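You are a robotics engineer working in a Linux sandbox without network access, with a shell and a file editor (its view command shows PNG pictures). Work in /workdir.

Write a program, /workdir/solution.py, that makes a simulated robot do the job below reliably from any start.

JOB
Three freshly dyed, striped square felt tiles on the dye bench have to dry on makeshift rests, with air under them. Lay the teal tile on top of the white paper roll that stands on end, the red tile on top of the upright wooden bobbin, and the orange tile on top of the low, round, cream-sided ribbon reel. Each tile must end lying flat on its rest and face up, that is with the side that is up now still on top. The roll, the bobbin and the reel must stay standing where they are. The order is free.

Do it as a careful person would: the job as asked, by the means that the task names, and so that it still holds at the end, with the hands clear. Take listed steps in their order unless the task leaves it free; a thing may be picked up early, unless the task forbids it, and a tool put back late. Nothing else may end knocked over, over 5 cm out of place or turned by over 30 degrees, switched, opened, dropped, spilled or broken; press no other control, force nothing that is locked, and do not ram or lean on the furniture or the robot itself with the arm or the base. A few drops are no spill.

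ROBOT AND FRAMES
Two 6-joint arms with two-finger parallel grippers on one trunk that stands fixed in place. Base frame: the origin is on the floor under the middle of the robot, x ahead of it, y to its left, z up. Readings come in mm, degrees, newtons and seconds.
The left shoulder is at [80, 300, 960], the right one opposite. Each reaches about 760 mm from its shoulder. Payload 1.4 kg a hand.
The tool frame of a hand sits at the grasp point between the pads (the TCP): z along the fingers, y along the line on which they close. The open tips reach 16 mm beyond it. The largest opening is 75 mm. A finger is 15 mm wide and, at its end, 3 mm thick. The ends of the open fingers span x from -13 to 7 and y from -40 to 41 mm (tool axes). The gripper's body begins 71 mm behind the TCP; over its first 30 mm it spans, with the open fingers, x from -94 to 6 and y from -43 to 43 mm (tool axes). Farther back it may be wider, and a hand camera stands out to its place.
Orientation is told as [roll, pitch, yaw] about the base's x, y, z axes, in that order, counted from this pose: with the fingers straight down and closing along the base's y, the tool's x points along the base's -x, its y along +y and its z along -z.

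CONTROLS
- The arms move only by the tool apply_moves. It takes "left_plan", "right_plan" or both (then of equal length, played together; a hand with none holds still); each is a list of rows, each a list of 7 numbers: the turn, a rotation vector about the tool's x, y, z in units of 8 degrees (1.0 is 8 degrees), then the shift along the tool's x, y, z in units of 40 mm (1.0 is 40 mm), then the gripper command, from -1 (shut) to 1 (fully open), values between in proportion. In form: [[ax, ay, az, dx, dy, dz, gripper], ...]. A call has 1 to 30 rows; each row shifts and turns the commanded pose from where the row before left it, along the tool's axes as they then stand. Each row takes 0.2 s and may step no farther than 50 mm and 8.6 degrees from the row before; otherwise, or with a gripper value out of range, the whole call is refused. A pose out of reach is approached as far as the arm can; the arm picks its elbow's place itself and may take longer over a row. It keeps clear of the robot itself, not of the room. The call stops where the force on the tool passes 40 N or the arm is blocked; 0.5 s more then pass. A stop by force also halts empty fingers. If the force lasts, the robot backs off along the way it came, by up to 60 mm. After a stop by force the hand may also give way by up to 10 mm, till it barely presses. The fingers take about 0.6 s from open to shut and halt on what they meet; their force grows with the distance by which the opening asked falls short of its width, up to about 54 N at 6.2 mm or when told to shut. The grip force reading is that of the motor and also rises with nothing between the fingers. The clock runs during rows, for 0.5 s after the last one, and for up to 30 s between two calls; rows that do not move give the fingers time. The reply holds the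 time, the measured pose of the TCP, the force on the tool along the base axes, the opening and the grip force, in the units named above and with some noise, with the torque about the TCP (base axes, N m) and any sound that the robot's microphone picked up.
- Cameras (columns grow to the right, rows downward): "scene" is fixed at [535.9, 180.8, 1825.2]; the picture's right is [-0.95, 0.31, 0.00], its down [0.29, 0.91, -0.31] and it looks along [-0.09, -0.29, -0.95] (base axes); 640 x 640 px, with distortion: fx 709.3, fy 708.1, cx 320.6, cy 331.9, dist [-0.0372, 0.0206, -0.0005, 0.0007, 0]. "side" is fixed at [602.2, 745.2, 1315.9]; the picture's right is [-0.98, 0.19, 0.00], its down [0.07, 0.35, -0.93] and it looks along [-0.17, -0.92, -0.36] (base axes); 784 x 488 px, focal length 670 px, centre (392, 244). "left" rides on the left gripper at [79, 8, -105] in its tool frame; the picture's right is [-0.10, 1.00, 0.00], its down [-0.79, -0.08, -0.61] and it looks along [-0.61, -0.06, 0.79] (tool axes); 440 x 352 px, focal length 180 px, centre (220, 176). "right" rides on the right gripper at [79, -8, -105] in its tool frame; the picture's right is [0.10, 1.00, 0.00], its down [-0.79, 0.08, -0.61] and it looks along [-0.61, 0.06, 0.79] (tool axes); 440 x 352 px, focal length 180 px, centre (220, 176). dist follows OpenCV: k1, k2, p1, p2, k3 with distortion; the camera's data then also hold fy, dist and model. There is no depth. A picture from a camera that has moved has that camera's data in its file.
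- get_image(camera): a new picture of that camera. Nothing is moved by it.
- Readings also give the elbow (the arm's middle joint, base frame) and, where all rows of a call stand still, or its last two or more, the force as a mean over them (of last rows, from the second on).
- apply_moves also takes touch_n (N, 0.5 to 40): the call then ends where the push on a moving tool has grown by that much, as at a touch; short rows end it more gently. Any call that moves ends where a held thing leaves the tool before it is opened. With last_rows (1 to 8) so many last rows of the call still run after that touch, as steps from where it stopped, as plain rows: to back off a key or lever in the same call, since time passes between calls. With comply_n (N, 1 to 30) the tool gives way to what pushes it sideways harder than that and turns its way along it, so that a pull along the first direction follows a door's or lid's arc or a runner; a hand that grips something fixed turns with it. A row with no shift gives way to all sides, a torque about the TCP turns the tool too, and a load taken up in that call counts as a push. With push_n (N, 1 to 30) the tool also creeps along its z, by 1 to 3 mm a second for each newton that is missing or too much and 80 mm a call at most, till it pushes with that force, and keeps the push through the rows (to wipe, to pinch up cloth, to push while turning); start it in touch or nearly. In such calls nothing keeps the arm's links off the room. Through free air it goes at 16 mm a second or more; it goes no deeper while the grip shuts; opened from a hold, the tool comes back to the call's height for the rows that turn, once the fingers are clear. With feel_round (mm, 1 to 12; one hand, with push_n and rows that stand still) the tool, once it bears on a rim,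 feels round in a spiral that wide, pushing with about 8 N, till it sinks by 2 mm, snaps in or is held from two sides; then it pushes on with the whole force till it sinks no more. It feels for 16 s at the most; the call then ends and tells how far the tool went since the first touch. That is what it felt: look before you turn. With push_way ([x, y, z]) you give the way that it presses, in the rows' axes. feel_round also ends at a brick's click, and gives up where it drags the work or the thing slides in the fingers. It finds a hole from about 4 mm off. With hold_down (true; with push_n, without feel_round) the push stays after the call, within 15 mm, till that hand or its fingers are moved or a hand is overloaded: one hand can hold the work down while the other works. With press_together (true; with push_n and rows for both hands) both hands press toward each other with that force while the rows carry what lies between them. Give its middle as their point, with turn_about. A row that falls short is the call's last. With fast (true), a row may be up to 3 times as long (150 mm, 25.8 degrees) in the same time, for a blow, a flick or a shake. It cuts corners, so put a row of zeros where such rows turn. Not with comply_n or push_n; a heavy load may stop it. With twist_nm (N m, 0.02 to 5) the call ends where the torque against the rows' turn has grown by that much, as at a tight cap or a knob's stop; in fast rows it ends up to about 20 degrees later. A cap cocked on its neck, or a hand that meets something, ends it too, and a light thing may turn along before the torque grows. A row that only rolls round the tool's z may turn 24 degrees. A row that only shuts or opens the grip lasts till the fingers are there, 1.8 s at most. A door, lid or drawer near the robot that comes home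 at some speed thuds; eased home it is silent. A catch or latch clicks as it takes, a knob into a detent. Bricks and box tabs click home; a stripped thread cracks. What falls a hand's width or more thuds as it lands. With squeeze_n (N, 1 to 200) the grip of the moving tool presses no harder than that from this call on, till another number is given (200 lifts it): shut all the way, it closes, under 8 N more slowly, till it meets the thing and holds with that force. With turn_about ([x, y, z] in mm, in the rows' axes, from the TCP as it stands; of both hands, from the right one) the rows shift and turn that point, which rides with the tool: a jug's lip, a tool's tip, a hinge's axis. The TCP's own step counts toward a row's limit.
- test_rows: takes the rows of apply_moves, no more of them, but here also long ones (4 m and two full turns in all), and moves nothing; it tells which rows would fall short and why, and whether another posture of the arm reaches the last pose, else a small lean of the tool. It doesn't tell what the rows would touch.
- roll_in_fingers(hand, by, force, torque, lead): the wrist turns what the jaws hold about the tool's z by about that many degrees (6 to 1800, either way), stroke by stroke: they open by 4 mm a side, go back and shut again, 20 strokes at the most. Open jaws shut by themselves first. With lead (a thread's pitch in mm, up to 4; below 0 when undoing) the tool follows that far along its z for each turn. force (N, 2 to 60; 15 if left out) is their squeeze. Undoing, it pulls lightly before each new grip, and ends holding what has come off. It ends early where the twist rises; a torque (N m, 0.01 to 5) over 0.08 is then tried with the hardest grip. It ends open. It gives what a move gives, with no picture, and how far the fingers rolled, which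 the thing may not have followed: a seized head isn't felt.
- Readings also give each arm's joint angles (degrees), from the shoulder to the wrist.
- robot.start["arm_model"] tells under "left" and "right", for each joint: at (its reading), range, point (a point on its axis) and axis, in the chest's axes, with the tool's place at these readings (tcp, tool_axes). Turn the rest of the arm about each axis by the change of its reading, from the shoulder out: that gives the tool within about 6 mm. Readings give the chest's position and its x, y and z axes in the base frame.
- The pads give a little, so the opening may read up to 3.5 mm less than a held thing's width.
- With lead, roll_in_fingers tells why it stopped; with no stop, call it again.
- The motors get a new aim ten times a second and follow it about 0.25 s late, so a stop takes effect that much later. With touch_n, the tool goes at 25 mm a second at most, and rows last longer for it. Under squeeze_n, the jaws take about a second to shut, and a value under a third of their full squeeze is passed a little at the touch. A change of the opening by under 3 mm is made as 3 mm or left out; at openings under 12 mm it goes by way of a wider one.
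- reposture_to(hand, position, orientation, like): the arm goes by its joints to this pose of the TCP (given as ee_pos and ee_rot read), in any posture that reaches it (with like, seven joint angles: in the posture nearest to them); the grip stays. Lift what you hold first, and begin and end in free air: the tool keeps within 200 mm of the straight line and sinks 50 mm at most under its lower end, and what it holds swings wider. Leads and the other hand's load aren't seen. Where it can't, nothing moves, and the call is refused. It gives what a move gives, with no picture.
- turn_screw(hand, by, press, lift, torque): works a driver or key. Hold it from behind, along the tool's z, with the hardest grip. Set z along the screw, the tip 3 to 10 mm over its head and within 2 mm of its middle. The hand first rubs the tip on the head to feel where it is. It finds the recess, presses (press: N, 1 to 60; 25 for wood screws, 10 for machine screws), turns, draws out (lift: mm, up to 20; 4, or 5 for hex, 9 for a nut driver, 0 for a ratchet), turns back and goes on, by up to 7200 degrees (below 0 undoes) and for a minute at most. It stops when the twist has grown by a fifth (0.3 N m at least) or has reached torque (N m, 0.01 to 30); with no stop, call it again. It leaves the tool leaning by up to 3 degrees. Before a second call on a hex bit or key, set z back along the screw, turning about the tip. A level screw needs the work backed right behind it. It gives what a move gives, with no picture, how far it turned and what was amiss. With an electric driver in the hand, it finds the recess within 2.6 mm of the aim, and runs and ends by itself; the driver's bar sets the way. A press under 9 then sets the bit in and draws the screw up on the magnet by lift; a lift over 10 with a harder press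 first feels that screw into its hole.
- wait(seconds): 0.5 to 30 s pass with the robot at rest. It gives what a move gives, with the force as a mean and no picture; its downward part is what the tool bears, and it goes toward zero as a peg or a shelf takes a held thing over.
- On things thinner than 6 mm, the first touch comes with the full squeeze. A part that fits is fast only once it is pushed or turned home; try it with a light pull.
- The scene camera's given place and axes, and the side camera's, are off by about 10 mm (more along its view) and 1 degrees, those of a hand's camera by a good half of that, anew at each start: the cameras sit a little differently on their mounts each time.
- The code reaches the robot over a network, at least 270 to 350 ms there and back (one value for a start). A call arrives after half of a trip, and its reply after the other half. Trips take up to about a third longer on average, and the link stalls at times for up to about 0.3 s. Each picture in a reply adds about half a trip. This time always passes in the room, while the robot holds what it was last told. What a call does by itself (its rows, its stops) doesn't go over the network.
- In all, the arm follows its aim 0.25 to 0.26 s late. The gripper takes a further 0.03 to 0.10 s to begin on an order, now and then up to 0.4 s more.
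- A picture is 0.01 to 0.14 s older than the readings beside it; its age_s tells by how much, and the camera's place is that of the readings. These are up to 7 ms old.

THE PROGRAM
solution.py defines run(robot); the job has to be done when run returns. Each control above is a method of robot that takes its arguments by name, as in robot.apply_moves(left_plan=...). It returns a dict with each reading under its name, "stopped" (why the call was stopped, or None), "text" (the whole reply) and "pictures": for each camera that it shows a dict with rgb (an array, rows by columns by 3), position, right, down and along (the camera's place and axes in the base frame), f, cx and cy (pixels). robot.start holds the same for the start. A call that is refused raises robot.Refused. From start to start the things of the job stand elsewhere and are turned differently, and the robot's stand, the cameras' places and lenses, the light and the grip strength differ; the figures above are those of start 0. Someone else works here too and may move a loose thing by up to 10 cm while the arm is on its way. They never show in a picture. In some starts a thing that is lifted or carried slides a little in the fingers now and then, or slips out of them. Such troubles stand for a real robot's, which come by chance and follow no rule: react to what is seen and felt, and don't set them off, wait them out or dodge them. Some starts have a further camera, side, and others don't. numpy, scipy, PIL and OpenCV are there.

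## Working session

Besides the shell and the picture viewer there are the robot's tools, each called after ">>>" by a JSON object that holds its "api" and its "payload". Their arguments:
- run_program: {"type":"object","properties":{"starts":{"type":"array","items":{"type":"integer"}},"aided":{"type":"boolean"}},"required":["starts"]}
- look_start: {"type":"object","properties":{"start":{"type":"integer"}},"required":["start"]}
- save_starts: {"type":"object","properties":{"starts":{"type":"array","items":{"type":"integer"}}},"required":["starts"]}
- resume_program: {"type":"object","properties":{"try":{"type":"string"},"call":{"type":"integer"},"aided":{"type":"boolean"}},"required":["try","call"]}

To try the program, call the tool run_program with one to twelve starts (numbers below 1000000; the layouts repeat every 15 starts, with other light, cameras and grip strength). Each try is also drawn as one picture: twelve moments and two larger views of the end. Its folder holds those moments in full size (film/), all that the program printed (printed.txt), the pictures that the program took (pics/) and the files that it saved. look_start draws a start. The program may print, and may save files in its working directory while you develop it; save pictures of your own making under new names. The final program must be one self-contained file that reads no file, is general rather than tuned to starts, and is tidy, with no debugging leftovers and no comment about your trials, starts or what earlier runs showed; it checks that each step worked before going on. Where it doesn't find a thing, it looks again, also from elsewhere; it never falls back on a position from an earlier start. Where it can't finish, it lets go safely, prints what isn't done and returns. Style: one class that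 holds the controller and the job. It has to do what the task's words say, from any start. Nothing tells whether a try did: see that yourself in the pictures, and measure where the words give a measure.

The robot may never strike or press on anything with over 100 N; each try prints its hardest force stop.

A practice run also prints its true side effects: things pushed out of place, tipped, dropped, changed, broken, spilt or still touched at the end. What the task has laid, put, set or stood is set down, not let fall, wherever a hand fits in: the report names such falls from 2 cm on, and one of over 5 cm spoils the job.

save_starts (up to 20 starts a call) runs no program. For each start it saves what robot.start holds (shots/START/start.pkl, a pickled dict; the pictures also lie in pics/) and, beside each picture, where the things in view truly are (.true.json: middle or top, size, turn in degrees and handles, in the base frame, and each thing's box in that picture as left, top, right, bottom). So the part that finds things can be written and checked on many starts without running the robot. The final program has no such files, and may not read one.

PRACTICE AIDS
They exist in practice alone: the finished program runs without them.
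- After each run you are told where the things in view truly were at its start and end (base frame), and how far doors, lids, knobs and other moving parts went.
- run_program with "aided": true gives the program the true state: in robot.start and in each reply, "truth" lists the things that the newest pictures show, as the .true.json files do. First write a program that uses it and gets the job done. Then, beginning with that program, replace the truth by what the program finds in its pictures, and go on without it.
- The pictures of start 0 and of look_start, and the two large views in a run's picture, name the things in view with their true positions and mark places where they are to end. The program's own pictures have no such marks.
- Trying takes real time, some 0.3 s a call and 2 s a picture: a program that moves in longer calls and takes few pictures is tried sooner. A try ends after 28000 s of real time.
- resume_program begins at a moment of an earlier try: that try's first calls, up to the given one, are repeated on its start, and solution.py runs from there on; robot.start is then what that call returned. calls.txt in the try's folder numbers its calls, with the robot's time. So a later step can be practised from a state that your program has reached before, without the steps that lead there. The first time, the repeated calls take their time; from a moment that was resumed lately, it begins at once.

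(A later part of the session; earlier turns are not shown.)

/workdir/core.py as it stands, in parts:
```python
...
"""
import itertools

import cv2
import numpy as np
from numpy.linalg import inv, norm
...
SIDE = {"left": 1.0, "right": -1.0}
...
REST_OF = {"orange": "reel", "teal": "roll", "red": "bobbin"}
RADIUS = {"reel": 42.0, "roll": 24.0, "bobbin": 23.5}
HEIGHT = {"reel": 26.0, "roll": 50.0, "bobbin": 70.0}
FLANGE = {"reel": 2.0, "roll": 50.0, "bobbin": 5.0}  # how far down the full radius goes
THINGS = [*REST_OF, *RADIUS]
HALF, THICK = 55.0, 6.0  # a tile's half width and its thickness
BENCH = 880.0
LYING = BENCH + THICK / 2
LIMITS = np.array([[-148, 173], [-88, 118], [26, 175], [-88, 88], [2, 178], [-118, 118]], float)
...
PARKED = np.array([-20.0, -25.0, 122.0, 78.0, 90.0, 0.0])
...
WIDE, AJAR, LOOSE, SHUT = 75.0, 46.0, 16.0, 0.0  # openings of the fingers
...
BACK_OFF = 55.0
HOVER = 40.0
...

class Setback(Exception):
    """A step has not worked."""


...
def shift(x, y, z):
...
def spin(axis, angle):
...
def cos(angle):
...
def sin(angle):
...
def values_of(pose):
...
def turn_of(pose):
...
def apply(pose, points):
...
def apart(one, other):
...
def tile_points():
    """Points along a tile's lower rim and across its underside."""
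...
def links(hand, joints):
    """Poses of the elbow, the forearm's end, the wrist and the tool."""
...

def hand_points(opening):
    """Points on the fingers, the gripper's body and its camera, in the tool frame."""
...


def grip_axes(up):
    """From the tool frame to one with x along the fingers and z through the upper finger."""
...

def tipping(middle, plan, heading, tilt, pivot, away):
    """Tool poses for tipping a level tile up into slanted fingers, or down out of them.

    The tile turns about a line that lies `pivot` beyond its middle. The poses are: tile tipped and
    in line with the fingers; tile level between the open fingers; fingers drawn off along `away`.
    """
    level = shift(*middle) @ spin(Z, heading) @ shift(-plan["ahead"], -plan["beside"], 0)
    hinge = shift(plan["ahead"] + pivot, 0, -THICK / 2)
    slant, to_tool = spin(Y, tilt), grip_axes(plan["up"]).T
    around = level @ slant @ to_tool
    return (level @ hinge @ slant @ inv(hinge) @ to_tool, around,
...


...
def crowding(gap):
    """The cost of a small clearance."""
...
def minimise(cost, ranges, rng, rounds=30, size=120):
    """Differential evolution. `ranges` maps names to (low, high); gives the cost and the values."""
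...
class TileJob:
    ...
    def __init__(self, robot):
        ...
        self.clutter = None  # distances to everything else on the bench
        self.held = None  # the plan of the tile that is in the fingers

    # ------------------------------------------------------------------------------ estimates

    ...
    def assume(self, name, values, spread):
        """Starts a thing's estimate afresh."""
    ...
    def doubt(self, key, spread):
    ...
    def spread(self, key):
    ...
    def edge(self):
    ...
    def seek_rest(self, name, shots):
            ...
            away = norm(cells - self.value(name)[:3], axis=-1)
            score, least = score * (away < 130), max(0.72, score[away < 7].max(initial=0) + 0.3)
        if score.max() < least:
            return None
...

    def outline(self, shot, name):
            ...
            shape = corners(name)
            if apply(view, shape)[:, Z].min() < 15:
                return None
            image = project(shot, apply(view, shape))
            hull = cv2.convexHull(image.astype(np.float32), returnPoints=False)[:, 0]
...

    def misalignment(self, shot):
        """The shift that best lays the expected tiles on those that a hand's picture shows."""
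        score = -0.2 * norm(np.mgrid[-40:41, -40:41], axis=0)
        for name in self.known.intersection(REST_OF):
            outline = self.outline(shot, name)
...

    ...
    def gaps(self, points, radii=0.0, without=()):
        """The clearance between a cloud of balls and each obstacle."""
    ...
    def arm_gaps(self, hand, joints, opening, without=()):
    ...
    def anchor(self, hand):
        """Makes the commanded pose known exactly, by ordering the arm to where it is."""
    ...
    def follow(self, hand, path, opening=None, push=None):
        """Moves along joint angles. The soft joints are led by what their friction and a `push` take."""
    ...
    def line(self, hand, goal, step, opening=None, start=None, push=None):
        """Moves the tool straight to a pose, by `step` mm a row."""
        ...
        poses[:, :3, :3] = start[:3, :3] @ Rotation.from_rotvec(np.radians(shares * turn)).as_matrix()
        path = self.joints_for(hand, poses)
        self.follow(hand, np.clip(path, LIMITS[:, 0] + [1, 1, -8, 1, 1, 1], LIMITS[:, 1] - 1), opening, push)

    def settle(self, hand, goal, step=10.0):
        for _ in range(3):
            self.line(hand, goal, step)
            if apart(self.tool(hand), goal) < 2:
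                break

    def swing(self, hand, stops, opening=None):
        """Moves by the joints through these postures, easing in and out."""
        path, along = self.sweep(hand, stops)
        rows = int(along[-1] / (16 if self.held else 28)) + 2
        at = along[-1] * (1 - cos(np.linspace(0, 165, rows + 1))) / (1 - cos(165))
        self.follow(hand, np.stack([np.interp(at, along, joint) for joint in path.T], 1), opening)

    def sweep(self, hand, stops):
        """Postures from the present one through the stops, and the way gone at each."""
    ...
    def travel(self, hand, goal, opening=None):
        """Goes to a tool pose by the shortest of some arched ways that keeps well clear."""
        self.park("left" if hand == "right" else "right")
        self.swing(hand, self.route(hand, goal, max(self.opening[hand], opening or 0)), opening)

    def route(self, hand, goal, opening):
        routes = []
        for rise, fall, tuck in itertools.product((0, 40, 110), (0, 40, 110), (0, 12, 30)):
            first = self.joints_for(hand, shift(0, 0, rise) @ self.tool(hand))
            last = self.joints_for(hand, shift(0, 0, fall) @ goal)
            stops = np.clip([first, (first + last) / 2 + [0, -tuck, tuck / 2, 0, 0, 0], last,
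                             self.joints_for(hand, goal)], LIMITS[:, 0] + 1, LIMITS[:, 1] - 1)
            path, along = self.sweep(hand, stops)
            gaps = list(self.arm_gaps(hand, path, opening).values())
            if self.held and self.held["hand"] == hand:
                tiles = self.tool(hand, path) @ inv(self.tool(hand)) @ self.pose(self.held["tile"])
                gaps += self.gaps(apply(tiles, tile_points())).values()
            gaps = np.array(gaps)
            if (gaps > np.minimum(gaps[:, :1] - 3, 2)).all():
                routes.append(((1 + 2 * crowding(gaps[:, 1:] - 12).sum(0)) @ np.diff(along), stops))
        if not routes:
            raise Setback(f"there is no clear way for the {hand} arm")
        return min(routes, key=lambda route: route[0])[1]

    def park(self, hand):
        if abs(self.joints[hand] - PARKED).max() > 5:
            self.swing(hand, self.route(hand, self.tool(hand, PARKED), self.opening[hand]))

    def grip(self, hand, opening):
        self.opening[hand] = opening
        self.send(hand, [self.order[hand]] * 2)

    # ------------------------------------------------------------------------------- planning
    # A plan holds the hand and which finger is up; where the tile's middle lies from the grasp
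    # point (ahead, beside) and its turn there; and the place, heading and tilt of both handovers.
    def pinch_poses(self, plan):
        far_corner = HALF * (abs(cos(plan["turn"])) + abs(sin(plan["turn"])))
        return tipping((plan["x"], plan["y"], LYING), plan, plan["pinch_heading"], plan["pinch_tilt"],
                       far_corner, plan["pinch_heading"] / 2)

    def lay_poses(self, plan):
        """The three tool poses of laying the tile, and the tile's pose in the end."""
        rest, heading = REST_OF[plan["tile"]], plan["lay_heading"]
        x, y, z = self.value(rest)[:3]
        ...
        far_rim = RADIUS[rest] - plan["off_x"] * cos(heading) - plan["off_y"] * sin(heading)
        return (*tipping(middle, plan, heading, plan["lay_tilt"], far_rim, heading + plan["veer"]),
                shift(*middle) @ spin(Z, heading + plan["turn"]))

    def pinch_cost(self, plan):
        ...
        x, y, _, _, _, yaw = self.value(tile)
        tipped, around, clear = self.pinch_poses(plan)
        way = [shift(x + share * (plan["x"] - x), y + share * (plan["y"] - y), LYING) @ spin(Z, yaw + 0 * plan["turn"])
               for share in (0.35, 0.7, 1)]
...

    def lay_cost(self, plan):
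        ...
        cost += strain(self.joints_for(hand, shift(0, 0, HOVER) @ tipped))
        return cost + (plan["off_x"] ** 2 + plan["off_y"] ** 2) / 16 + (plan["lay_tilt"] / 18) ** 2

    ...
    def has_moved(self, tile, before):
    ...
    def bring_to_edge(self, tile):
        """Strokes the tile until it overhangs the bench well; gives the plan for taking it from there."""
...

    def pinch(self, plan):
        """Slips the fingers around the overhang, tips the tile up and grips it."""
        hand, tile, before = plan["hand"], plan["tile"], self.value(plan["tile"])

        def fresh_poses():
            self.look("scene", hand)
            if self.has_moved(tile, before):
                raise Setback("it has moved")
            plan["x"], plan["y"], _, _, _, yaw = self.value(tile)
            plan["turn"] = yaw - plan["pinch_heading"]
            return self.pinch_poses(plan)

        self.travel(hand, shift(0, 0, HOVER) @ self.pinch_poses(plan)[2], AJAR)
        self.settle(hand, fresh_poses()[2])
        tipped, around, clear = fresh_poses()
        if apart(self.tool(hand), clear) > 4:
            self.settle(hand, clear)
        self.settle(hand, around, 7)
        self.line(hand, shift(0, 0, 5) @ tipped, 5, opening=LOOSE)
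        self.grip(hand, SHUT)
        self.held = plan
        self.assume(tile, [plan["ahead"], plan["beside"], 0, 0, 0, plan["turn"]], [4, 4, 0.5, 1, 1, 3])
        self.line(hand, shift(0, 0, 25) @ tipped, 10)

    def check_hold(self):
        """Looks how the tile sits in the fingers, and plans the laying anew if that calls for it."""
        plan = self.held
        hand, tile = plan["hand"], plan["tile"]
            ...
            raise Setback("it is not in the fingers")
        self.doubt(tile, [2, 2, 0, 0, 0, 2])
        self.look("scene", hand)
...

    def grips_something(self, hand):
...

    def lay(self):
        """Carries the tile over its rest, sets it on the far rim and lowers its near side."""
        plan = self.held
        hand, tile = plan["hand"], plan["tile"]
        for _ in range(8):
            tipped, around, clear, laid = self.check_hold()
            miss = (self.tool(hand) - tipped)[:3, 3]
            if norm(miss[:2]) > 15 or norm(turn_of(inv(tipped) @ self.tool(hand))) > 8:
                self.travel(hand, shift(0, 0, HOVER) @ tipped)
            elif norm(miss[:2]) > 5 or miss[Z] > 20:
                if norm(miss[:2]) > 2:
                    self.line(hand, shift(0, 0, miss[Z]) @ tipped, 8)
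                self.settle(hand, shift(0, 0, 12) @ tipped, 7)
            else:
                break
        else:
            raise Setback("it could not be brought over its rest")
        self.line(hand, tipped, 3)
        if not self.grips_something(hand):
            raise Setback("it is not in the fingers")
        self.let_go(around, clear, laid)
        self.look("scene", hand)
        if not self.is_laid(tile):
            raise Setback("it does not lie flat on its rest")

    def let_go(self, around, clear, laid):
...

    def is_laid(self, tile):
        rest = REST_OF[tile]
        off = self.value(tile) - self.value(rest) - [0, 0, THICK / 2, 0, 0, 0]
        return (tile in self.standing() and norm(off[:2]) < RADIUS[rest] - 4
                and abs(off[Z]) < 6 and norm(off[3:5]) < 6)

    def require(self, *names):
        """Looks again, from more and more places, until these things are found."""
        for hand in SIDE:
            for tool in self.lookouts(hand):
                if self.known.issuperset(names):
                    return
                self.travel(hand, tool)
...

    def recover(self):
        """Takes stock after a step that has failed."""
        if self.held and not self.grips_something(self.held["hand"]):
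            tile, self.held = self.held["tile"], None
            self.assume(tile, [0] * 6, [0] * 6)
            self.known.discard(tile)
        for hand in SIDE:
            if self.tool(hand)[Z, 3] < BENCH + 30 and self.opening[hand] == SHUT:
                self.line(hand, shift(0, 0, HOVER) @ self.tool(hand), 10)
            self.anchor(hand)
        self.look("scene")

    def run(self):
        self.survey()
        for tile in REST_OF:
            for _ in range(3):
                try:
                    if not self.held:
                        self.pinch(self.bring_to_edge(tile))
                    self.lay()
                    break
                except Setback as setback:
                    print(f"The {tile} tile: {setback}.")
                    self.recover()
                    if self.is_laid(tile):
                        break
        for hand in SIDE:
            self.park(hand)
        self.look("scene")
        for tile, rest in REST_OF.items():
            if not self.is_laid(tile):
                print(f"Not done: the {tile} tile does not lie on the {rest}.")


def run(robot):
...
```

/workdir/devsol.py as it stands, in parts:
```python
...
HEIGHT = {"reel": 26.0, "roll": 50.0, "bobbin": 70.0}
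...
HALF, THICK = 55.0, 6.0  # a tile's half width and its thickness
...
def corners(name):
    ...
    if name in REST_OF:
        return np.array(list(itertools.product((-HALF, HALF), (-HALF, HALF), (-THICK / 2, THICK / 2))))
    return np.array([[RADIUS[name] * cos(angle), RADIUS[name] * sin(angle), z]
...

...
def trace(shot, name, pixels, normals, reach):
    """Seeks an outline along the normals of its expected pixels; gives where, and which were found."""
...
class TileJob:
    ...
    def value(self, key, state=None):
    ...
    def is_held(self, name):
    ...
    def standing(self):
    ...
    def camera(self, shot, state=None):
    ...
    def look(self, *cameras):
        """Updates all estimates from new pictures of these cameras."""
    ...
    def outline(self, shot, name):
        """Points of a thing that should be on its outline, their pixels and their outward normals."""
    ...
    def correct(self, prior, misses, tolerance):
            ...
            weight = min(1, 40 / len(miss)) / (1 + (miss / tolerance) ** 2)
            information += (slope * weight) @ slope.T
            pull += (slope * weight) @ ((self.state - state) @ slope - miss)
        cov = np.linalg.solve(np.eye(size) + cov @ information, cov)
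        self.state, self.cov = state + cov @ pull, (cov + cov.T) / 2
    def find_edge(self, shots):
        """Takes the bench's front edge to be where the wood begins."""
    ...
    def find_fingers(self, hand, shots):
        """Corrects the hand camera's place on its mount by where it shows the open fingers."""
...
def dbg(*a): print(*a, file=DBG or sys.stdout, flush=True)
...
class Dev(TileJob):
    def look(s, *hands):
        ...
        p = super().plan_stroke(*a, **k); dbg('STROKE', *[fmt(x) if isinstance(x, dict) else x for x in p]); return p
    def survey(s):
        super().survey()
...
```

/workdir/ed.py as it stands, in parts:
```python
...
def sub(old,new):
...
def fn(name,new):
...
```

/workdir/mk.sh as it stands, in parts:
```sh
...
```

```bash
cd /workdir && cat > t4.py <<'EOF'
from rp import *
import devsol,collections
devsol.DBG=open('/dev/null','w')
for r in sys.argv[1:]:
    run=load(r); log,snap,_=run; B=collections.defaultdict(list)
    for k,(i,h,_) in enumerate(snap[:36]):
        j,h=at(run,k); shots=j.look(*h)
        for sh in shots:
            for n in j.standing():
                o=j.outline(sh,n)
                if o:
                    px,f=trace(sh,n,o[1],o[2],3)
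                    if f.mean()>.8 and norm(o[2][f].mean(0))<.2:
                        d=norm(j.camera(sh)[:3,3]-j.value(n)[:3])
                        B[n,'scene' if sh['camera']=='scene' else 'near' if d<250 else 'far'].append(np.mean(((px-o[1])*o[2]).sum(1)[f]))
    print(r,' '.join(f'{a[:3]}/{b} {np.mean(v):.2f}({len(v)})' for (a,b),v in sorted(B.items())))
EOF
python3 t4.py 013_start13 013_start4 013_start0
```

```text
013_start13 bob/far -0.08(2) bob/scene 0.45(30) ora/far -0.58(5) ora/near -0.16(4) ora/scene 0.06(23) red/far -0.47(1) red/near -0.31(1) red/scene -0.03(26) ree/far 0.02(5) ree/scene 0.13(10) rol/far -0.27(4) rol/near -0.66(1) rol/scene -0.44(21) tea/far -0.65(7) tea/near 0.03(8) tea/scene -0.14(23)
013_start4 bob/far -0.13(12) bob/scene 1.18(31) ora/far -0.25(2) ora/near -0.11(2) ora/scene 0.02(23) red/far -0.34(2) red/scene -0.03(30) ree/far 0.08(4) ree/scene 0.25(10) rol/far -0.44(12) rol/scene -0.32(31) tea/far -0.40(6) tea/near -0.43(6) tea/scene -0.08(14)
013_start0 bob/far -0.66(2) bob/scene 0.07(20) ora/far -0.21(7) ora/near -0.17(4) ora/scene 0.09(24) red/far -0.51(2) red/scene 0.16(19) ree/far -0.13(9) ree/scene 0.19(10) rol/far -0.44(7) rol/scene -0.63(20) tea/far -0.25(8) tea/near -0.14(7) tea/scene 0.06(14)
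```

```bash
cd /workdir && cat > t8.py <<'EOF'
from rp import *
run=load('013_start13'); j0,_=at(run,24); j,h=at(run,25); j.state=j0.state.copy(); j.cov=j0.cov.copy(); j.looked_from=j0.looked_from
shots=[j.shoot(c) for c in h]; sh=shots[-1]; row=[draw(j,sh,4)[120:620,320:950]]; print(j.camera(sh)[:3,3])
j.misalignment=lambda s:np.zeros(2); j.fit(shots); row.append(draw(j,sh,4)[120:620,320:950]); print(j.camera(sh)[:3,3],j.value('teal'),j.value('roll'),j.pose('teal')[:3,3],j.value(('left','play')))
cv2.imwrite('v/a.png',np.hstack(row))
EOF
python3 t8.py
```

```text
[ 471.4  -73.  1007.1]
[ 474.7  -75.  1003. ] [34.7 37.6 -0.1  0.5  0.3 85.2] [ 618. -147.  930.    0.    0.    0.] [ 604.3 -151.5  979.5] [ 0.   0.5  0.1 -0.  -0.5  0.2]
```

View /workdir/v/a.png

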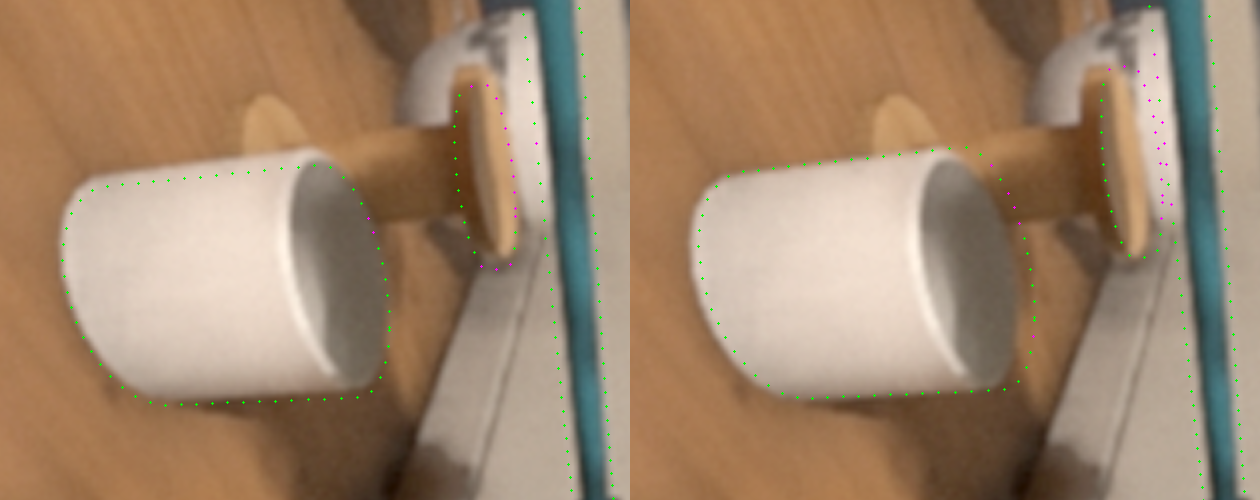

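```bash
cd /workdir && python3 lg.py 013_start4 20 24 tea,rol; cat > t8.py <<'EOF'
from rp import *
def routes(j,hand,goal,opening):
    for rise, fall, tuck in [(0,0,0),(40,40,0),(110,110,0),(110,110,30),(110,0,12)]:
        first = j.joints_for(hand, shift(0, 0, rise) @ j.tool(hand)); last = j.joints_for(hand, shift(0, 0, fall) @ goal)
        stops = np.clip([first, (first + last) / 2 + [0, -tuck, tuck / 2, 0, 0, 0], last, j.joints_for(hand, goal)], LIMITS[:, 0] + 1, LIMITS[:, 1] - 1)
        path, along = j.sweep(hand, stops); g=j.arm_gaps(hand,path,opening)
        if j.held:
            tiles = j.tool(hand, path) @ inv(j.tool(hand)) @ j.pose(j.held["tile"]); g.update({'T'+k:v for k,v in j.gaps(apply(tiles, tile_points())).items()})
        print(rise,fall,tuck,{k:(round(float(v[0])),round(float(v.min())),int(v.argmin()),len(v),round(float(v[-1]))) for k,v in g.items() if v.min()<8})
    print(path[0],path[-1])
run=load('013_start4'); j,h=at(run,23); tipped=j.check_hold()[0]; print(fmt(j.held)); routes(j,'right',shift(0,0,HOVER)@tipped,0)
run=load('013_start13'); j,h=at(run,37); j.look(*h); routes(j,'left',j.tool('left',PARKED),40); print(j.value('red'),j.value('teal'))
EOF
python3 t8.py
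```

```text
 look20 tea 1,1 (0.9) rol 2,2 (1.0)
PLAN teal right 1 x=402 y=-271 turn=-39 ahead=59 beside=-1.5 pinch_heading=28 pinch_tilt=27 lay_heading=41 lay_tilt=9.5 off_x=-0.8 off_y=2.7 release=42 veer=-21 cost=9.3 0.6s
 mv#86 r n24 to [ 295 -312 923 ] err [ 0.8 -0.6 -1.8] w 47
 look21 tea 3,-1 (1.0) rol 4,0 (1.0)
 mv#89 r n5 to [ 297 -314 883 ] err [-1.6 1.3 -0. ] w 47
 mv#90 r n2 to [ 297 -314 883 ] err [-0.1 0.7 -1.6] w 47
 look22 tea 3,-1 (1.0) rol 4,-0 (1.0)
 mv#93 r n9 to [ 351 -300 883 ] err [-0.3 0.3 1. ] w 47
 mv#94 r n15 to [ 365 -292 950] err [ 0.5 -0.5 3.1] w 15
 assume teal [ 59 -1.5 0. 0. 0. -39]
 mv#96 r n3 to [ 365 -292 970] err [ 0.3 -1.1 1.4] w 3.5
 look23 tea* 3,-2 (0.9) rol 4,-0 (1.0)
 look24 tea* 3,-2,-1 (0.9) rol 4,0 (1.0)
  look0 sr ora 5,0,1 (1.0) tea* 3,-2 (0.9) red 3,0 (0.9) ree 4,0 (0.0) rol 4,-0 (1.0) bob 5,0 (1.0) edge 383.7 (0.7) 0.8s
teal right 1 x=404.4 y=-273.4 turn=-39.2 ahead=69.5 beside=3.1 pinch_heading=28.6 pinch_tilt=27.1 lay_heading=41.5 lay_tilt=9.5 off_x=-0.8 off_y=2.7 release=42.1 veer=-21.9 cost=9.3 lay_cost=5.0
0 0 0 {'Tclutter': (124, -25, 21, 27, 9)}
40 40 0 {'Tclutter': (124, -25, 25, 34, 9)}
110 110 0 {'Tclutter': (124, -25, 30, 44, 9)}
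110 110 30 {'Tclutter': (124, -11, 38, 53, 9)}
110 0 12 {'Tclutter': (124, -23, 34, 42, 9)}
[-25.8 -15.5 146.9   2.3  42.7  54.9] [ -4.7  26.1 118.  -37.6  43.5  78.5]
  look1 sl ora 2,-1,-1 (1.0) tea 2,-1,-2 (0.7) red 2,-2,-6 (0.9) ree 1,-1 (0.0) rol 2,1 (0.4) bob 2,-1 (0.0) edge 380.9 (0.8) 1.2s
0 0 0 {'clutter': (105, -34, 14, 53, 149)}
40 40 0 {'clutter': (105, -29, 15, 57, 149)}
110 110 0 {'clutter': (105, -29, 20, 65, 149)}
110 110 30 {'clutter': (105, -9, 22, 70, 149)}
110 0 12 {'clutter': (105, -23, 22, 60, 149)}
[ 24.1  50.7  74.1 -21.5  42.9 -97.7] [-20. -25. 122.  78.  90.  -0.]
[ 695.1 -153.3  947.2   -2.8    3.5 -121.1] [ 599.1 -142.   931.5    0.8   -0.1   72. ]
```

```bash
cd /workdir && cat > e.py <<'EOF'
from ed import *
sub('"roll": 50.0, "bobbin": 5.0}  # how far down the full radius goes','"roll": 50.0, "bobbin": 0.5}  # how far down the top\'s colour goes')
sub('''            if apply(view, shape)[:, Z].min() < 15:
                return None
''','''            eye = inv(view)[:3, 3]
            if apply(view, shape)[:, Z].min() < 15 or (FLANGE.get(name, THICK) < 3 and eye[Z] < 0.17 * norm(eye)):
                return None
''')
sub('''        score = -0.2 * norm(np.mgrid[-40:41, -40:41], axis=0)
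        for name in self.known.intersection(REST_OF):''','''        score = -25 * norm(np.mgrid[-40:41, -40:41], axis=0)
        for name in set(self.standing()).intersection(REST_OF):''')
sub('''            score, least = score * (away < 130), max(0.72, score[away < 7].max(initial=0) + 0.3)
''','''            here = score[away < (20 if shots[-1]["camera"] in SIDE else 7)].max(initial=0)
            score, least = score * (away < 130), max(0.72, here + 0.3)
''')
fn('swing','''    def swing(self, hand, stops, opening=None):
        """Moves by the joints through these postures, easing in and out."""
        path, along = sweep(hand, np.array([self.joints[hand], *stops]))
        rows = int(along[-1] / (16 if self.held else 28)) + 2
        at = along[-1] * (1 - cos(np.linspace(0, 165, rows + 1))) / (1 - cos(165))
        self.follow(hand, np.stack([np.interp(at, along, joint) for joint in path.T], 1), opening)
''')
fn('sweep','')
sub('''def hand_points(opening):''','''def sweep(hand, stops):
    """Postures on the way through these stops, and how far the tool has gone at each."""
    path = np.concatenate([stops[:1]] + [np.linspace(a, b, 14)[1:] for a, b in zip(stops, stops[1:])])
    marks = apply(links(hand, path)[-1], np.array([[0, 0, 60], [200, 0, -100], [0, 200, -100]]))
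    return path, np.cumsum(norm(np.diff(marks, axis=0, prepend=marks[:1]), axis=-1).max(-1), axis=0)


def hand_points(opening):''')
fn('route','''    def route(self, hand, goal, opening):
        """The stops of a short way to a tool pose that keeps well clear, and a held tile over the bench."""
        def stops(way):
            first = self.joints_for(hand, shift(way["x1"], way["y1"], way["z1"]) @ self.tool(hand))
            last = self.joints_for(hand, shift(way["x2"], way["y2"], way["z2"]) @ goal)
            tucked = (first + last) / 2 + np.multiply.outer(way["tuck"], [0, -1, 0.5, 0, 0, 0])
            between = np.clip([first, tucked, last], LIMITS[:, 0] + 2, LIMITS[:, 1] - 2)
            return np.array(np.broadcast_arrays(self.joints[hand], *between, reachable(self.joints_for(hand, goal))))

        def gaps_on(path):
            gaps = list(self.arm_gaps(hand, path, opening).values())
            if self.held and self.held["hand"] == hand:
                tiles = self.tool(hand, path) @ inv(self.tool(hand)) @ self.pose(self.held["tile"])
                gaps += [*self.gaps(apply(tiles, tile_points())).values(), tiles[..., X, 3] - self.edge()]
            return np.array(gaps)

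        def cost(way):
            path, along = sweep(hand, stops(way))
            crowded = crowding(gaps_on(path) - 12).sum(0)
            return ((1 + crowded[:-1] + crowded[1:]) * np.diff(along, axis=0)).sum(0)

        detour = {"x": (-170, 50), "y": (-90, 90), "z": (0, 130)}
        ranges = {"tuck": (0, 35), **{axis + end: span for axis, span in detour.items() for end in "12"}}
        best = stops(minimise(cost, ranges, self.rng, rounds=14, size=24)[1])
        gaps = gaps_on(sweep(hand, best)[0])
        if (gaps.min(1) < gaps[:, [0, -1]].min(1, initial=0) - 6).any():
            raise Setback(f"there is no clear way for the {hand} arm")
        return best[1:]
''')
sub('''        """Goes to a tool pose by the shortest of some arched ways that keeps well clear."""
''','''        """Goes to a tool pose, with the other arm out of the way."""
''')
sub('''        path = self.joints_for(hand, poses)
        self.follow(hand, np.clip(path, LIMITS[:, 0] + [1, 1, -8, 1, 1, 1], LIMITS[:, 1] - 1), opening, push)
''','''        self.follow(hand, reachable(self.joints_for(hand, poses)), opening, push)
''')
sub('''def sweep(hand, stops):''','''def reachable(joints):
    """The nearest joint angles that can be ordered. The elbow has some reserve beyond its planned limit."""
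    return np.clip(joints, LIMITS[:, 0] + [1, 1, -8, 1, 1, 1], LIMITS[:, 1] - 1)


def sweep(hand, stops):''')
sub('''        self.held = None  # the plan of the tile that is in the fingers
''','''        self.held = None  # the plan of the tile that is in the fingers
        self.way_out = []  # hands and tool poses by which to get clear after a setback
''')
# planning
sub('''        return tipping((plan["x"], plan["y"], LYING), plan, plan["pinch_heading"], plan["pinch_tilt"],
                       far_corner, plan["pinch_heading"] / 2)''','''        return tipping((plan["x"], plan["y"], LYING), plan, plan["pinch_heading"], plan["pinch_tilt"],
                       far_corner, plan["pinch_heading"] / 2)
''' .rstrip('\n'))
sub('''        return (*tipping(middle, plan, heading, plan["lay_tilt"], far_rim, heading + plan["veer"]),
                shift(*middle) @ spin(Z, heading + plan["turn"]))''','''        return tipping(middle, plan, heading, plan["lay_tilt"], far_rim, heading + plan["veer"])''')
sub('''        """The three tool poses of laying the tile, and the tile's pose in the end."""
''','')
fn('tipping','''def tipping(middle, plan, heading, tilt, pivot, away):
    """The poses for tipping a level tile about a line that lies `pivot` beyond its middle."""
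    level = shift(*middle) @ spin(Z, heading)
    grasp = shift(-plan["ahead"], -plan["beside"], 0)
    hinge, slant, to_tool = shift(pivot, 0, -THICK / 2), spin(Y, tilt), grip_axes(plan["up"]).T
    around = level @ grasp @ slant @ to_tool
    return Handover(tipped=level @ hinge @ slant @ inv(hinge) @ grasp @ to_tool, around=around,
                    clear=shift(-BACK_OFF * cos(away), -BACK_OFF * sin(away), 0) @ around,
                    tile=level @ spin(Z, plan["turn"]))
''')
sub('''class Setback(Exception):''','''class Handover(NamedTuple):
    """The poses for tipping a tile up into slanted fingers, or down out of them."""
    tipped: np.ndarray  # the tool, with the tile tipped and in line with the fingers
    around: np.ndarray  # the tool, with the tile level between the open fingers
    clear: np.ndarray  # the tool, drawn off the tile
    tile: np.ndarray  # the level tile


class Setback(Exception):''')
sub('import itertools\n','import itertools\nfrom contextlib import suppress\nfrom typing import NamedTuple\n')
sub("        tipped, around, clear = self.pinch_poses(plan)\n","        tipped, around, clear, _ = self.pinch_poses(plan)\n")
sub('''        return cost + (plan["off_x"] ** 2''','''        cost += sum(20 * np.exp(-((plan["lay_heading"] - heading) / 25) ** 2) for heading in self.blocked[tile])
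        return cost + (plan["off_x"] ** 2''')
sub('''        self.way_out = []  #''','''        self.blocked = {tile: [] for tile in REST_OF}  # headings at which laying met an obstacle
        self.way_out = []  #''')
fn('settle','''    def settle(self, hand, goal, step=10.0):
        """Moves straight to a pose and corrects what is left; tells whether the tool got there."""
        for _ in range(3):
            before = apart(self.tool(hand), goal)
            self.line(hand, goal, step)
            miss = apart(self.tool(hand), goal)
            if miss < 2.5 or (miss > 9 and abs(miss - before) < 2):
                break
        return miss < 9
''')
fn('pinch','''    def pinch(self, plan):
        """Slips the fingers around the overhang, tips the tile up and grips it."""
        hand, tile, before = plan["hand"], plan["tile"], self.value(plan["tile"])

        def fresh_poses():
            self.look("scene", hand)
            if self.has_moved(tile, before):
                raise Setback("it has moved")
            plan["x"], plan["y"], _, _, _, yaw = self.value(tile)
            plan["turn"] = yaw - plan["pinch_heading"]
            return self.pinch_poses(plan)

        self.travel(hand, shift(0, 0, HOVER) @ self.pinch_poses(plan).clear, AJAR)
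        self.settle(hand, fresh_poses().clear)
        poses = fresh_poses()
        if apart(self.tool(hand), poses.clear) > 4:
            self.settle(hand, poses.clear)
        self.way_out = [(hand, poses.around), (hand, poses.clear)]
        if not self.settle(hand, poses.around, 7):
            del self.way_out[0]
            raise Setback("the fingers do not get around it")
        self.line(hand, shift(0, 0, 5) @ poses.tipped, 5, opening=LOOSE)
        self.grip(hand, SHUT)
        self.held, self.way_out = plan, []
        self.assume(tile, [plan["ahead"], plan["beside"], 0, 0, 0, plan["turn"]], [4, 4, 0.5, 1, 1, 3])
        self.line(hand, shift(0, 0, 25) @ poses.tipped, 10)
''')
sub("self.doubt(tile, [2, 2, 0, 0, 0, 2])","self.doubt(tile, [4, 4, 0, 0, 0, 3])")
fn('lay','''    def lay(self):
        """Carries the tile over its rest, sets it on the far rim and lowers its near side."""
        plan = self.held
        hand, tile = plan["hand"], plan["tile"]
        for _ in range(8):
            poses = self.check_hold()
            miss = (self.tool(hand) - poses.tipped)[:3, 3]
            if norm(miss[:2]) > 15 or norm(turn_of(inv(poses.tipped) @ self.tool(hand))) > 8:
                self.way_out = []
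                self.travel(hand, shift(0, 0, HOVER) @ poses.tipped)
            elif norm(miss[:2]) > 5 or miss[Z] > 21:
                self.way_out = [(hand, shift(0, 0, HOVER) @ poses.tipped)]
                if norm(miss[:2]) > 4:
                    self.line(hand, shift(0, 0, miss[Z]) @ poses.tipped, 8)
                if not self.settle(hand, shift(0, 0, 12) @ poses.tipped, 7):
                    self.blocked[tile].append(plan["lay_heading"])
                    self.get_clear()
            else:
                break
        else:
            raise Setback("it could not be brought over its rest")
        self.let_go(poses)
        if not self.is_laid(tile):
            raise Setback("it does not lie flat on its rest")
''')
fn('let_go','''    def let_go(self, poses):
        """Sets the held tile down from just above its place, draws the fingers off and looks at it."""
        hand, tile, opening = self.held["hand"], self.held["tile"], self.held["release"]
        self.line(hand, poses.tipped, 3)
        self.held, self.way_out = None, [(hand, poses.clear), (hand, shift(0, 0, HOVER) @ poses.clear)]
        self.assume(tile, values_of(poses.tile), [5, 5, 3, 3, 3, 5])
        self.grip(hand, LOOSE)
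        self.line(hand, poses.around, 3, opening=opening)
        if apart(self.tool(hand), poses.around) > 2.5:
            self.line(hand, poses.around, 3)
        self.get_clear()
        self.look("scene", hand)
        self.level(tile)

    def get_clear(self):
        while self.way_out:
            self.line(*self.way_out.pop(0), 6)

    def level(self, tile):
        """If a tile is seen to lie flat on the bench or on a rest, its height is exactly known."""
        x, y, z, roll, pitch, yaw = self.value(tile)
        tops = [self.value(rest)[Z] for rest in self.known.intersection(RADIUS)
                if norm(self.value(rest)[:2] - [x, y]) < RADIUS[rest]]
        height = max(tops, default=BENCH) + THICK / 2
        if self.sighted[tile] > 0.5 and abs(z - height) < 9 and np.hypot(roll, pitch) < 7:
            self.assume(tile, [x, y, height, 0, 0, yaw], [3, 3, 0, 0, 0, 2])

    def is_level(self, tile):
        return tile in self.standing() and self.spread(tile)[Z] < 1e-3
''')
fn('is_laid','''    def is_laid(self, tile):
        rest = REST_OF[tile]
        off = self.value(tile)[:3] - self.value(rest)[:3] - [0, 0, THICK / 2]
        return self.is_level(tile) and norm(off) < RADIUS[rest] - 4

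    def put_back(self):
        """Returns the held tile to the place that it was taken from."""
        self.held["release"] = AJAR
        hand, poses = self.held["hand"], self.pinch_poses(self.held)
        self.travel(hand, shift(0, 0, 25) @ poses.tipped)
        self.let_go(poses)
''')
fn('recover','''    def recover(self):
        """Gets the hands clear and empty after a step that has failed."""
        if self.held and not self.grips_something(self.held["hand"]):
            tile, self.held = self.held["tile"], None
            self.assume(tile, [0] * 6, [0] * 6)
            self.known.discard(tile)
        self.get_clear()
        if self.held:
            self.put_back()
        for hand in SIDE:
            self.anchor(hand)
        self.look("scene")
''')
fn('run','''    def run(self):
        self.survey()
        for tile in REST_OF:
            for _ in range(4):
                try:
                    if not self.held:
                        self.pinch(self.bring_to_edge(tile))
                    self.lay()
                except Setback as setback:
                    print(f"The {tile} tile: {setback}.")
                    with suppress(Setback):
                        self.recover()
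                if self.is_laid(tile):
                    break
        for hand in SIDE:
            with suppress(Setback):
                self.park(hand)
        self.look("scene")
        for tile, rest in REST_OF.items():
            if not self.is_laid(tile):
                print(f"Not done: the {tile} tile does not lie on the {rest}.")
''')
sub('''    def survey(s):''','''    def recover(s):
        dbg('RECOVER', repr(sys.exc_info()[1])); super().recover()
    def survey(s):''')
EOF
python3 e.py; sh mk.sh; tail -5 core.py; cat > t8.py <<'EOF'
from rp import *
def routes(j,hand,goal,opening):
  for _ in range(3):
    t=time.time(); stops=j.route(hand,goal,opening); path,along=sweep(hand,np.array([j.joints[hand],*stops])); g=j.arm_gaps(hand,path,opening)
    if j.held:
        tiles = j.tool(hand, path) @ inv(j.tool(hand)) @ j.pose(j.held["tile"]); g.update({'T'+k:v for k,v in j.gaps(apply(tiles, tile_points())).items()})
    print(round(time.time()-t,1),round(along[-1]),*j.tool(hand,path[::13])[:,:3,3].astype(int),{k:(round(float(v[0])),round(float(v.min())),round(float(v[-1]))) for k,v in g.items() if v.min()<20})
run=load('013_start4'); j,h=at(run,23); j.blocked={t:[] for t in REST_OF}; tipped=j.check_hold()[0]; routes(j,'right',shift(0,0,HOVER)@tipped,0)
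run=load('013_start13'); j,h=at(run,37); j.look(*h); routes(j,'left',j.tool('left',PARKED),40); print(j.value('red'),j.value('teal'))
EOF
python3 t8.py; python3 t5.py 013_start13
```

```text
                print(f"Not done: the {tile} tile does not lie on the {rest}.")


def run(robot):
    TileJob(robot).run()
  look0 sr ora 5,0,1 (1.0) tea* 3,-2 (0.9) red 3,0 (0.9) ree 4,0 (0.0) rol 4,-0 (1.0) bob 5,0 (0.9) edge 383.7 (0.7) 0.8s
0.6 366 [ 366 -293  972] [ 369 -277  986] [ 395 -210 1035] [ 450 -123 1045] [ 545 -198  988] {'Tclutter': (124, 9, 9)}
0.6 286 [ 366 -293  972] [ 373 -282  981] [ 421 -228 1016] [ 489 -154  997] [ 545 -198  988] {'Tclutter': (124, 9, 9)}
0.6 325 [ 366 -293  972] [ 381 -283  989] [ 409 -223 1044] [ 505 -147 1003] [ 545 -198  988] {'Tclutter': (124, 9, 9)}
  look1 sl ora 2,-1,-1 (1.0) tea 2,-1,-2 (0.7) red 2,-2,-6 (0.9) ree 1,-1 (0.0) rol 2,1 (0.4) bob 2,-1 (0.0) edge 380.9 (0.8) 1.2s
0.5 1079 [637 -53 991] [ 522    4 1019] [ 381  223 1062] [ 236  321 1033] [186 347 986] {}
0.5 1100 [637 -53 991] [ 548  -52 1040] [ 382  223 1059] [192 323 986] [186 347 986] {}
0.5 1079 [637 -53 991] [ 502   -6 1048] [ 367  227 1049] [ 227  327 1002] [186 347 986] {}
[ 695.1 -153.3  947.3   -2.7    3.4 -121.1] [ 599.1 -142.   931.5    0.8   -0.1   72.1]
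13 13 ora r -1 frozen [ 47.1 -42.4  -0.7] post [ 45.2 -45.5   0.7] est [ 46.5 -47.1  -0.2] tilt 18 [17.6 18.2]
13 14 ora r -1 frozen [ 45.7 -41.6   3.1] post [ 45.7 -44.1   0.6] est [ 47.2 -46.7  -0.2] tilt 18 [18.6 18.5]
13 15 ora r -1 frozen [ 45.9 -44.    2.9] post [ 45.6 -45.3   0.5] est [ 47.4 -46.9  -0.1] tilt 18 [18.9 18.9]
13 24 tea l 1 frozen [36.9 37.4 -0.7] post [36.  40.3  5.5] est [41.9 40.5 -0.2] tilt 20 [19.6 20.5]
13 25 tea l 1 frozen [33.2 33.4  1.3] post [34.9 38.4  0.5] est [38.1 37.6 -0.2] tilt 8 [7.9 8.4]
13 26 tea l 1 frozen [34.7 36.2  0.8] post [40.8 40.2  3. ] est [44.7 38.2 -0.2] tilt 8 [7.7 8.6]
13 34 red l 1 frozen [64.4 -9.7  2.1] post [65.4 -9.6  1.2] est [ 66.4 -11.4  -0. ] tilt 27 [26.7 26.5]
13 35 red l 1 frozen [ 64.3 -12.   10.8] post [ 66.  -12.4  -1.3] est [ 67.9 -11.   -0.2] tilt 9 [10.1  9.3]
13 36 red l 1 frozen [ 64.9 -11.6  12. ] post [ 65.2 -12.1   1.9] est [ 67.3 -10.5  -0.2] tilt 9 [10.2  9.8]
```

```bash
cd /workdir && cat > t8.py <<'EOF'
from rp import *
row=[]
for r,k in (('013_start13',24),('013_start13',13),('013_start13',34),('013_start4',13)):
    run=load(r); j,h=at(run,k); sh=[j.shoot(c) for c in h][-1]; row.append(draw(j,sh,4)[0:700,720:1040])
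cv2.imwrite('v/a.png',np.hstack(row))
EOF
python3 t8.py
```

```text
(no output)
```

View /workdir/v/a.png

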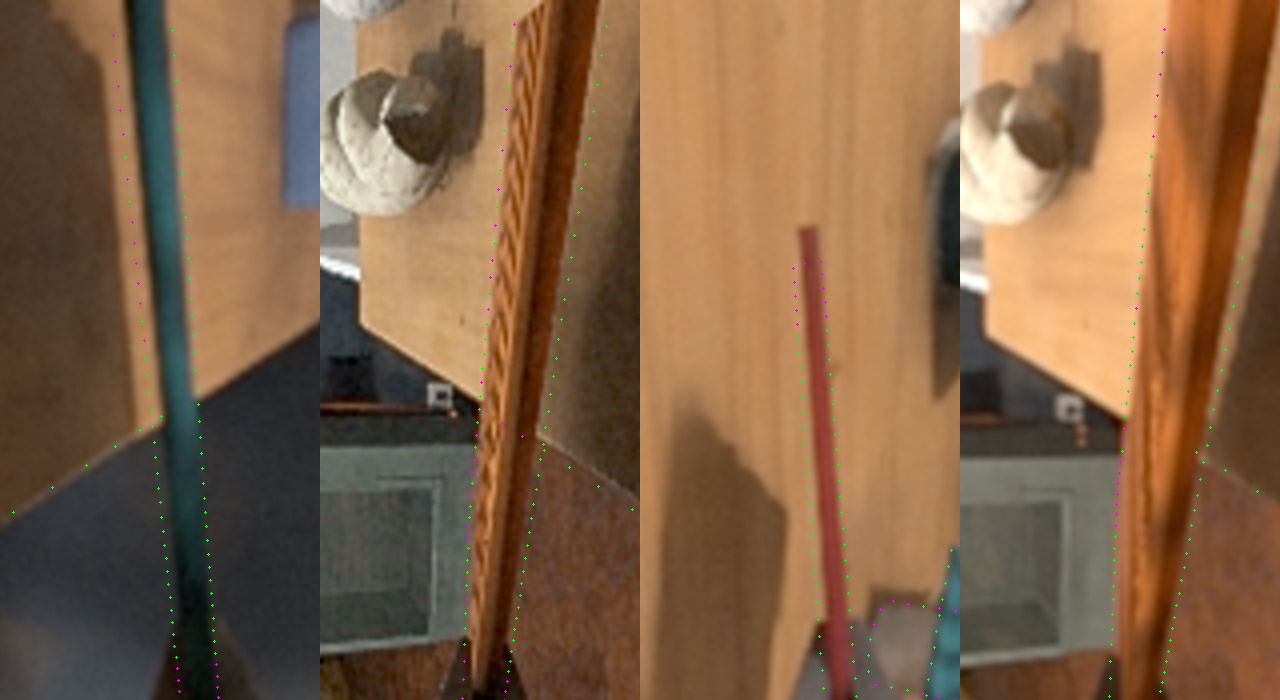

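```bash
cd /workdir && cat > e.py <<'EOF'
from ed import *
sub("(-HALF, HALF), (-HALF, HALF), (-THICK / 2, THICK / 2))))","(-HALF, HALF), (-HALF, HALF), (-THICK / 3, THICK / 3))))")
sub('''            information += (slope * weight) @ slope.T
            pull += (slope * weight) @ ((self.state - state) @ slope - miss)
''','''            # Blur may swell or shrink a whole outline by half a pixel; that tells nothing.
            weighted = (slope - (slope @ weight / (weight.sum() + 4))[:, None]) * weight
            information += weighted @ slope.T
            pull += weighted @ ((self.state - state) @ slope - miss)
''')
EOF
python3 e.py; sh mk.sh; cat > seq.py <<'EOF'
# re-runs the filter over a whole recorded run with the current code
from rp import *
import devsol
from multiprocessing import Pool
def things(o): T=o.get('truth') or []; return T['things'] if isinstance(T,dict) else T
def one(r):
    devsol.DBG=open(f'/workdir/v/seq_{r}.txt','w')
    run=load(r); log,snap,_=run; j=None; H=[];S=[];R=[]; own={h:[] for h in SIDE}
    for k,(i,h,_) in enumerate(snap):
        o,h=at(run,k)
        if j is None: j=Dev(o.robot)
        j.robot=o.robot; j.joints=o.joints
        for t in REST_OF:
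            if t in o.known and (o.is_held(t)!=j.is_held(t) or o.spread(t)[0]>9): j.assume(t,o.value(t),o.spread(t))
            elif o.is_held(t): j.doubt(t,[4,4,0,0,0,3])
            elif t not in o.known and k: j.assume(t,[0]*6,[0]*6); j.known.discard(t)
        j.held=o.held; shots=j.look(*h)
        if 1<=k<=6:
            own[h[-1]].append(shots[-1])
            if k==3: j.find_edge(shots[-1:]); j.fit(shots[-1:])
            if k%3==0: j.find_fingers(h[-1],own[h[-1]])
        if k<7: continue
        E={}
        for n in j.known-{'edge'}:
            v=j.pose(n)[:3,3]-[0,0,HEIGHT.get(n,0)/2]; c=[a for a in things(log[i][2]) if TRUE.get(a['name'])==n or (n in REST_OF and a['name']=='felted coaster')]
            if c:
                e=min((v-a['centre'] for a in c),key=norm)
                if norm(e)<60: E[n]=e
        m=np.median(list(E.values()),0)*[1,1,0]
        for n,e in E.items(): (H if j.is_held(n) else S if n in REST_OF else R).append([*(e-m),k])
        for t in REST_OF:
            if t in j.standing() and not j.is_level(t): j.level(t)
    def st(A):
        A=np.array(A); w=norm(A[:,:3],axis=1).argmax(); return f"rms {np.sqrt((A[:,:3]**2).mean(0))} worst {A[w]}"
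    return f"{r} held {st(H)} | tiles {st(S)} | rests {st(R)} | off {m[:2]}"
if __name__=='__main__':
    for l in Pool(4).map(one,sys.argv[1:]): print(' '.join(l.split()))
EOF
nproc; time python3 seq.py 013_start13 013_start4 013_start0
```

```text
2
013_start13 held rms [0.4 0.4 1.1] worst [-0. -0.1 -2.3 36. ] | tiles rms [0.5 0.4 0.5] worst [ 0.2 -1. -4.3 37. ] | rests rms [0.4 0.4 0. ] worst [-0.5 -2.1 -0. 37. ] | off [ 1.3 -0.1]
013_start4 held rms [0.5 0.4 0.8] worst [ 0.4 -0.9 2.4 13. ] | tiles rms [0.5 0.4 0.1] worst [-0.4 -1.9 0. 9. ] | rests rms [0.3 0.2 0. ] worst [-0.6 -0.2 -0. 19. ] | off [3.1 1.7]
013_start0 held rms [0.7 0.6 1.4] worst [-1.3 1.7 3.9 58. ] | tiles rms [0.5 0.3 0.1] worst [ 2.1 -0.4 0. 13. ] | rests rms [1.4 1.3 0. ] worst [ 9.5 -4.5 -0. 67. ] | off [0.3 1.3]
real	1m37.639s
user	2m28.602s
sys	0m9.796s
```

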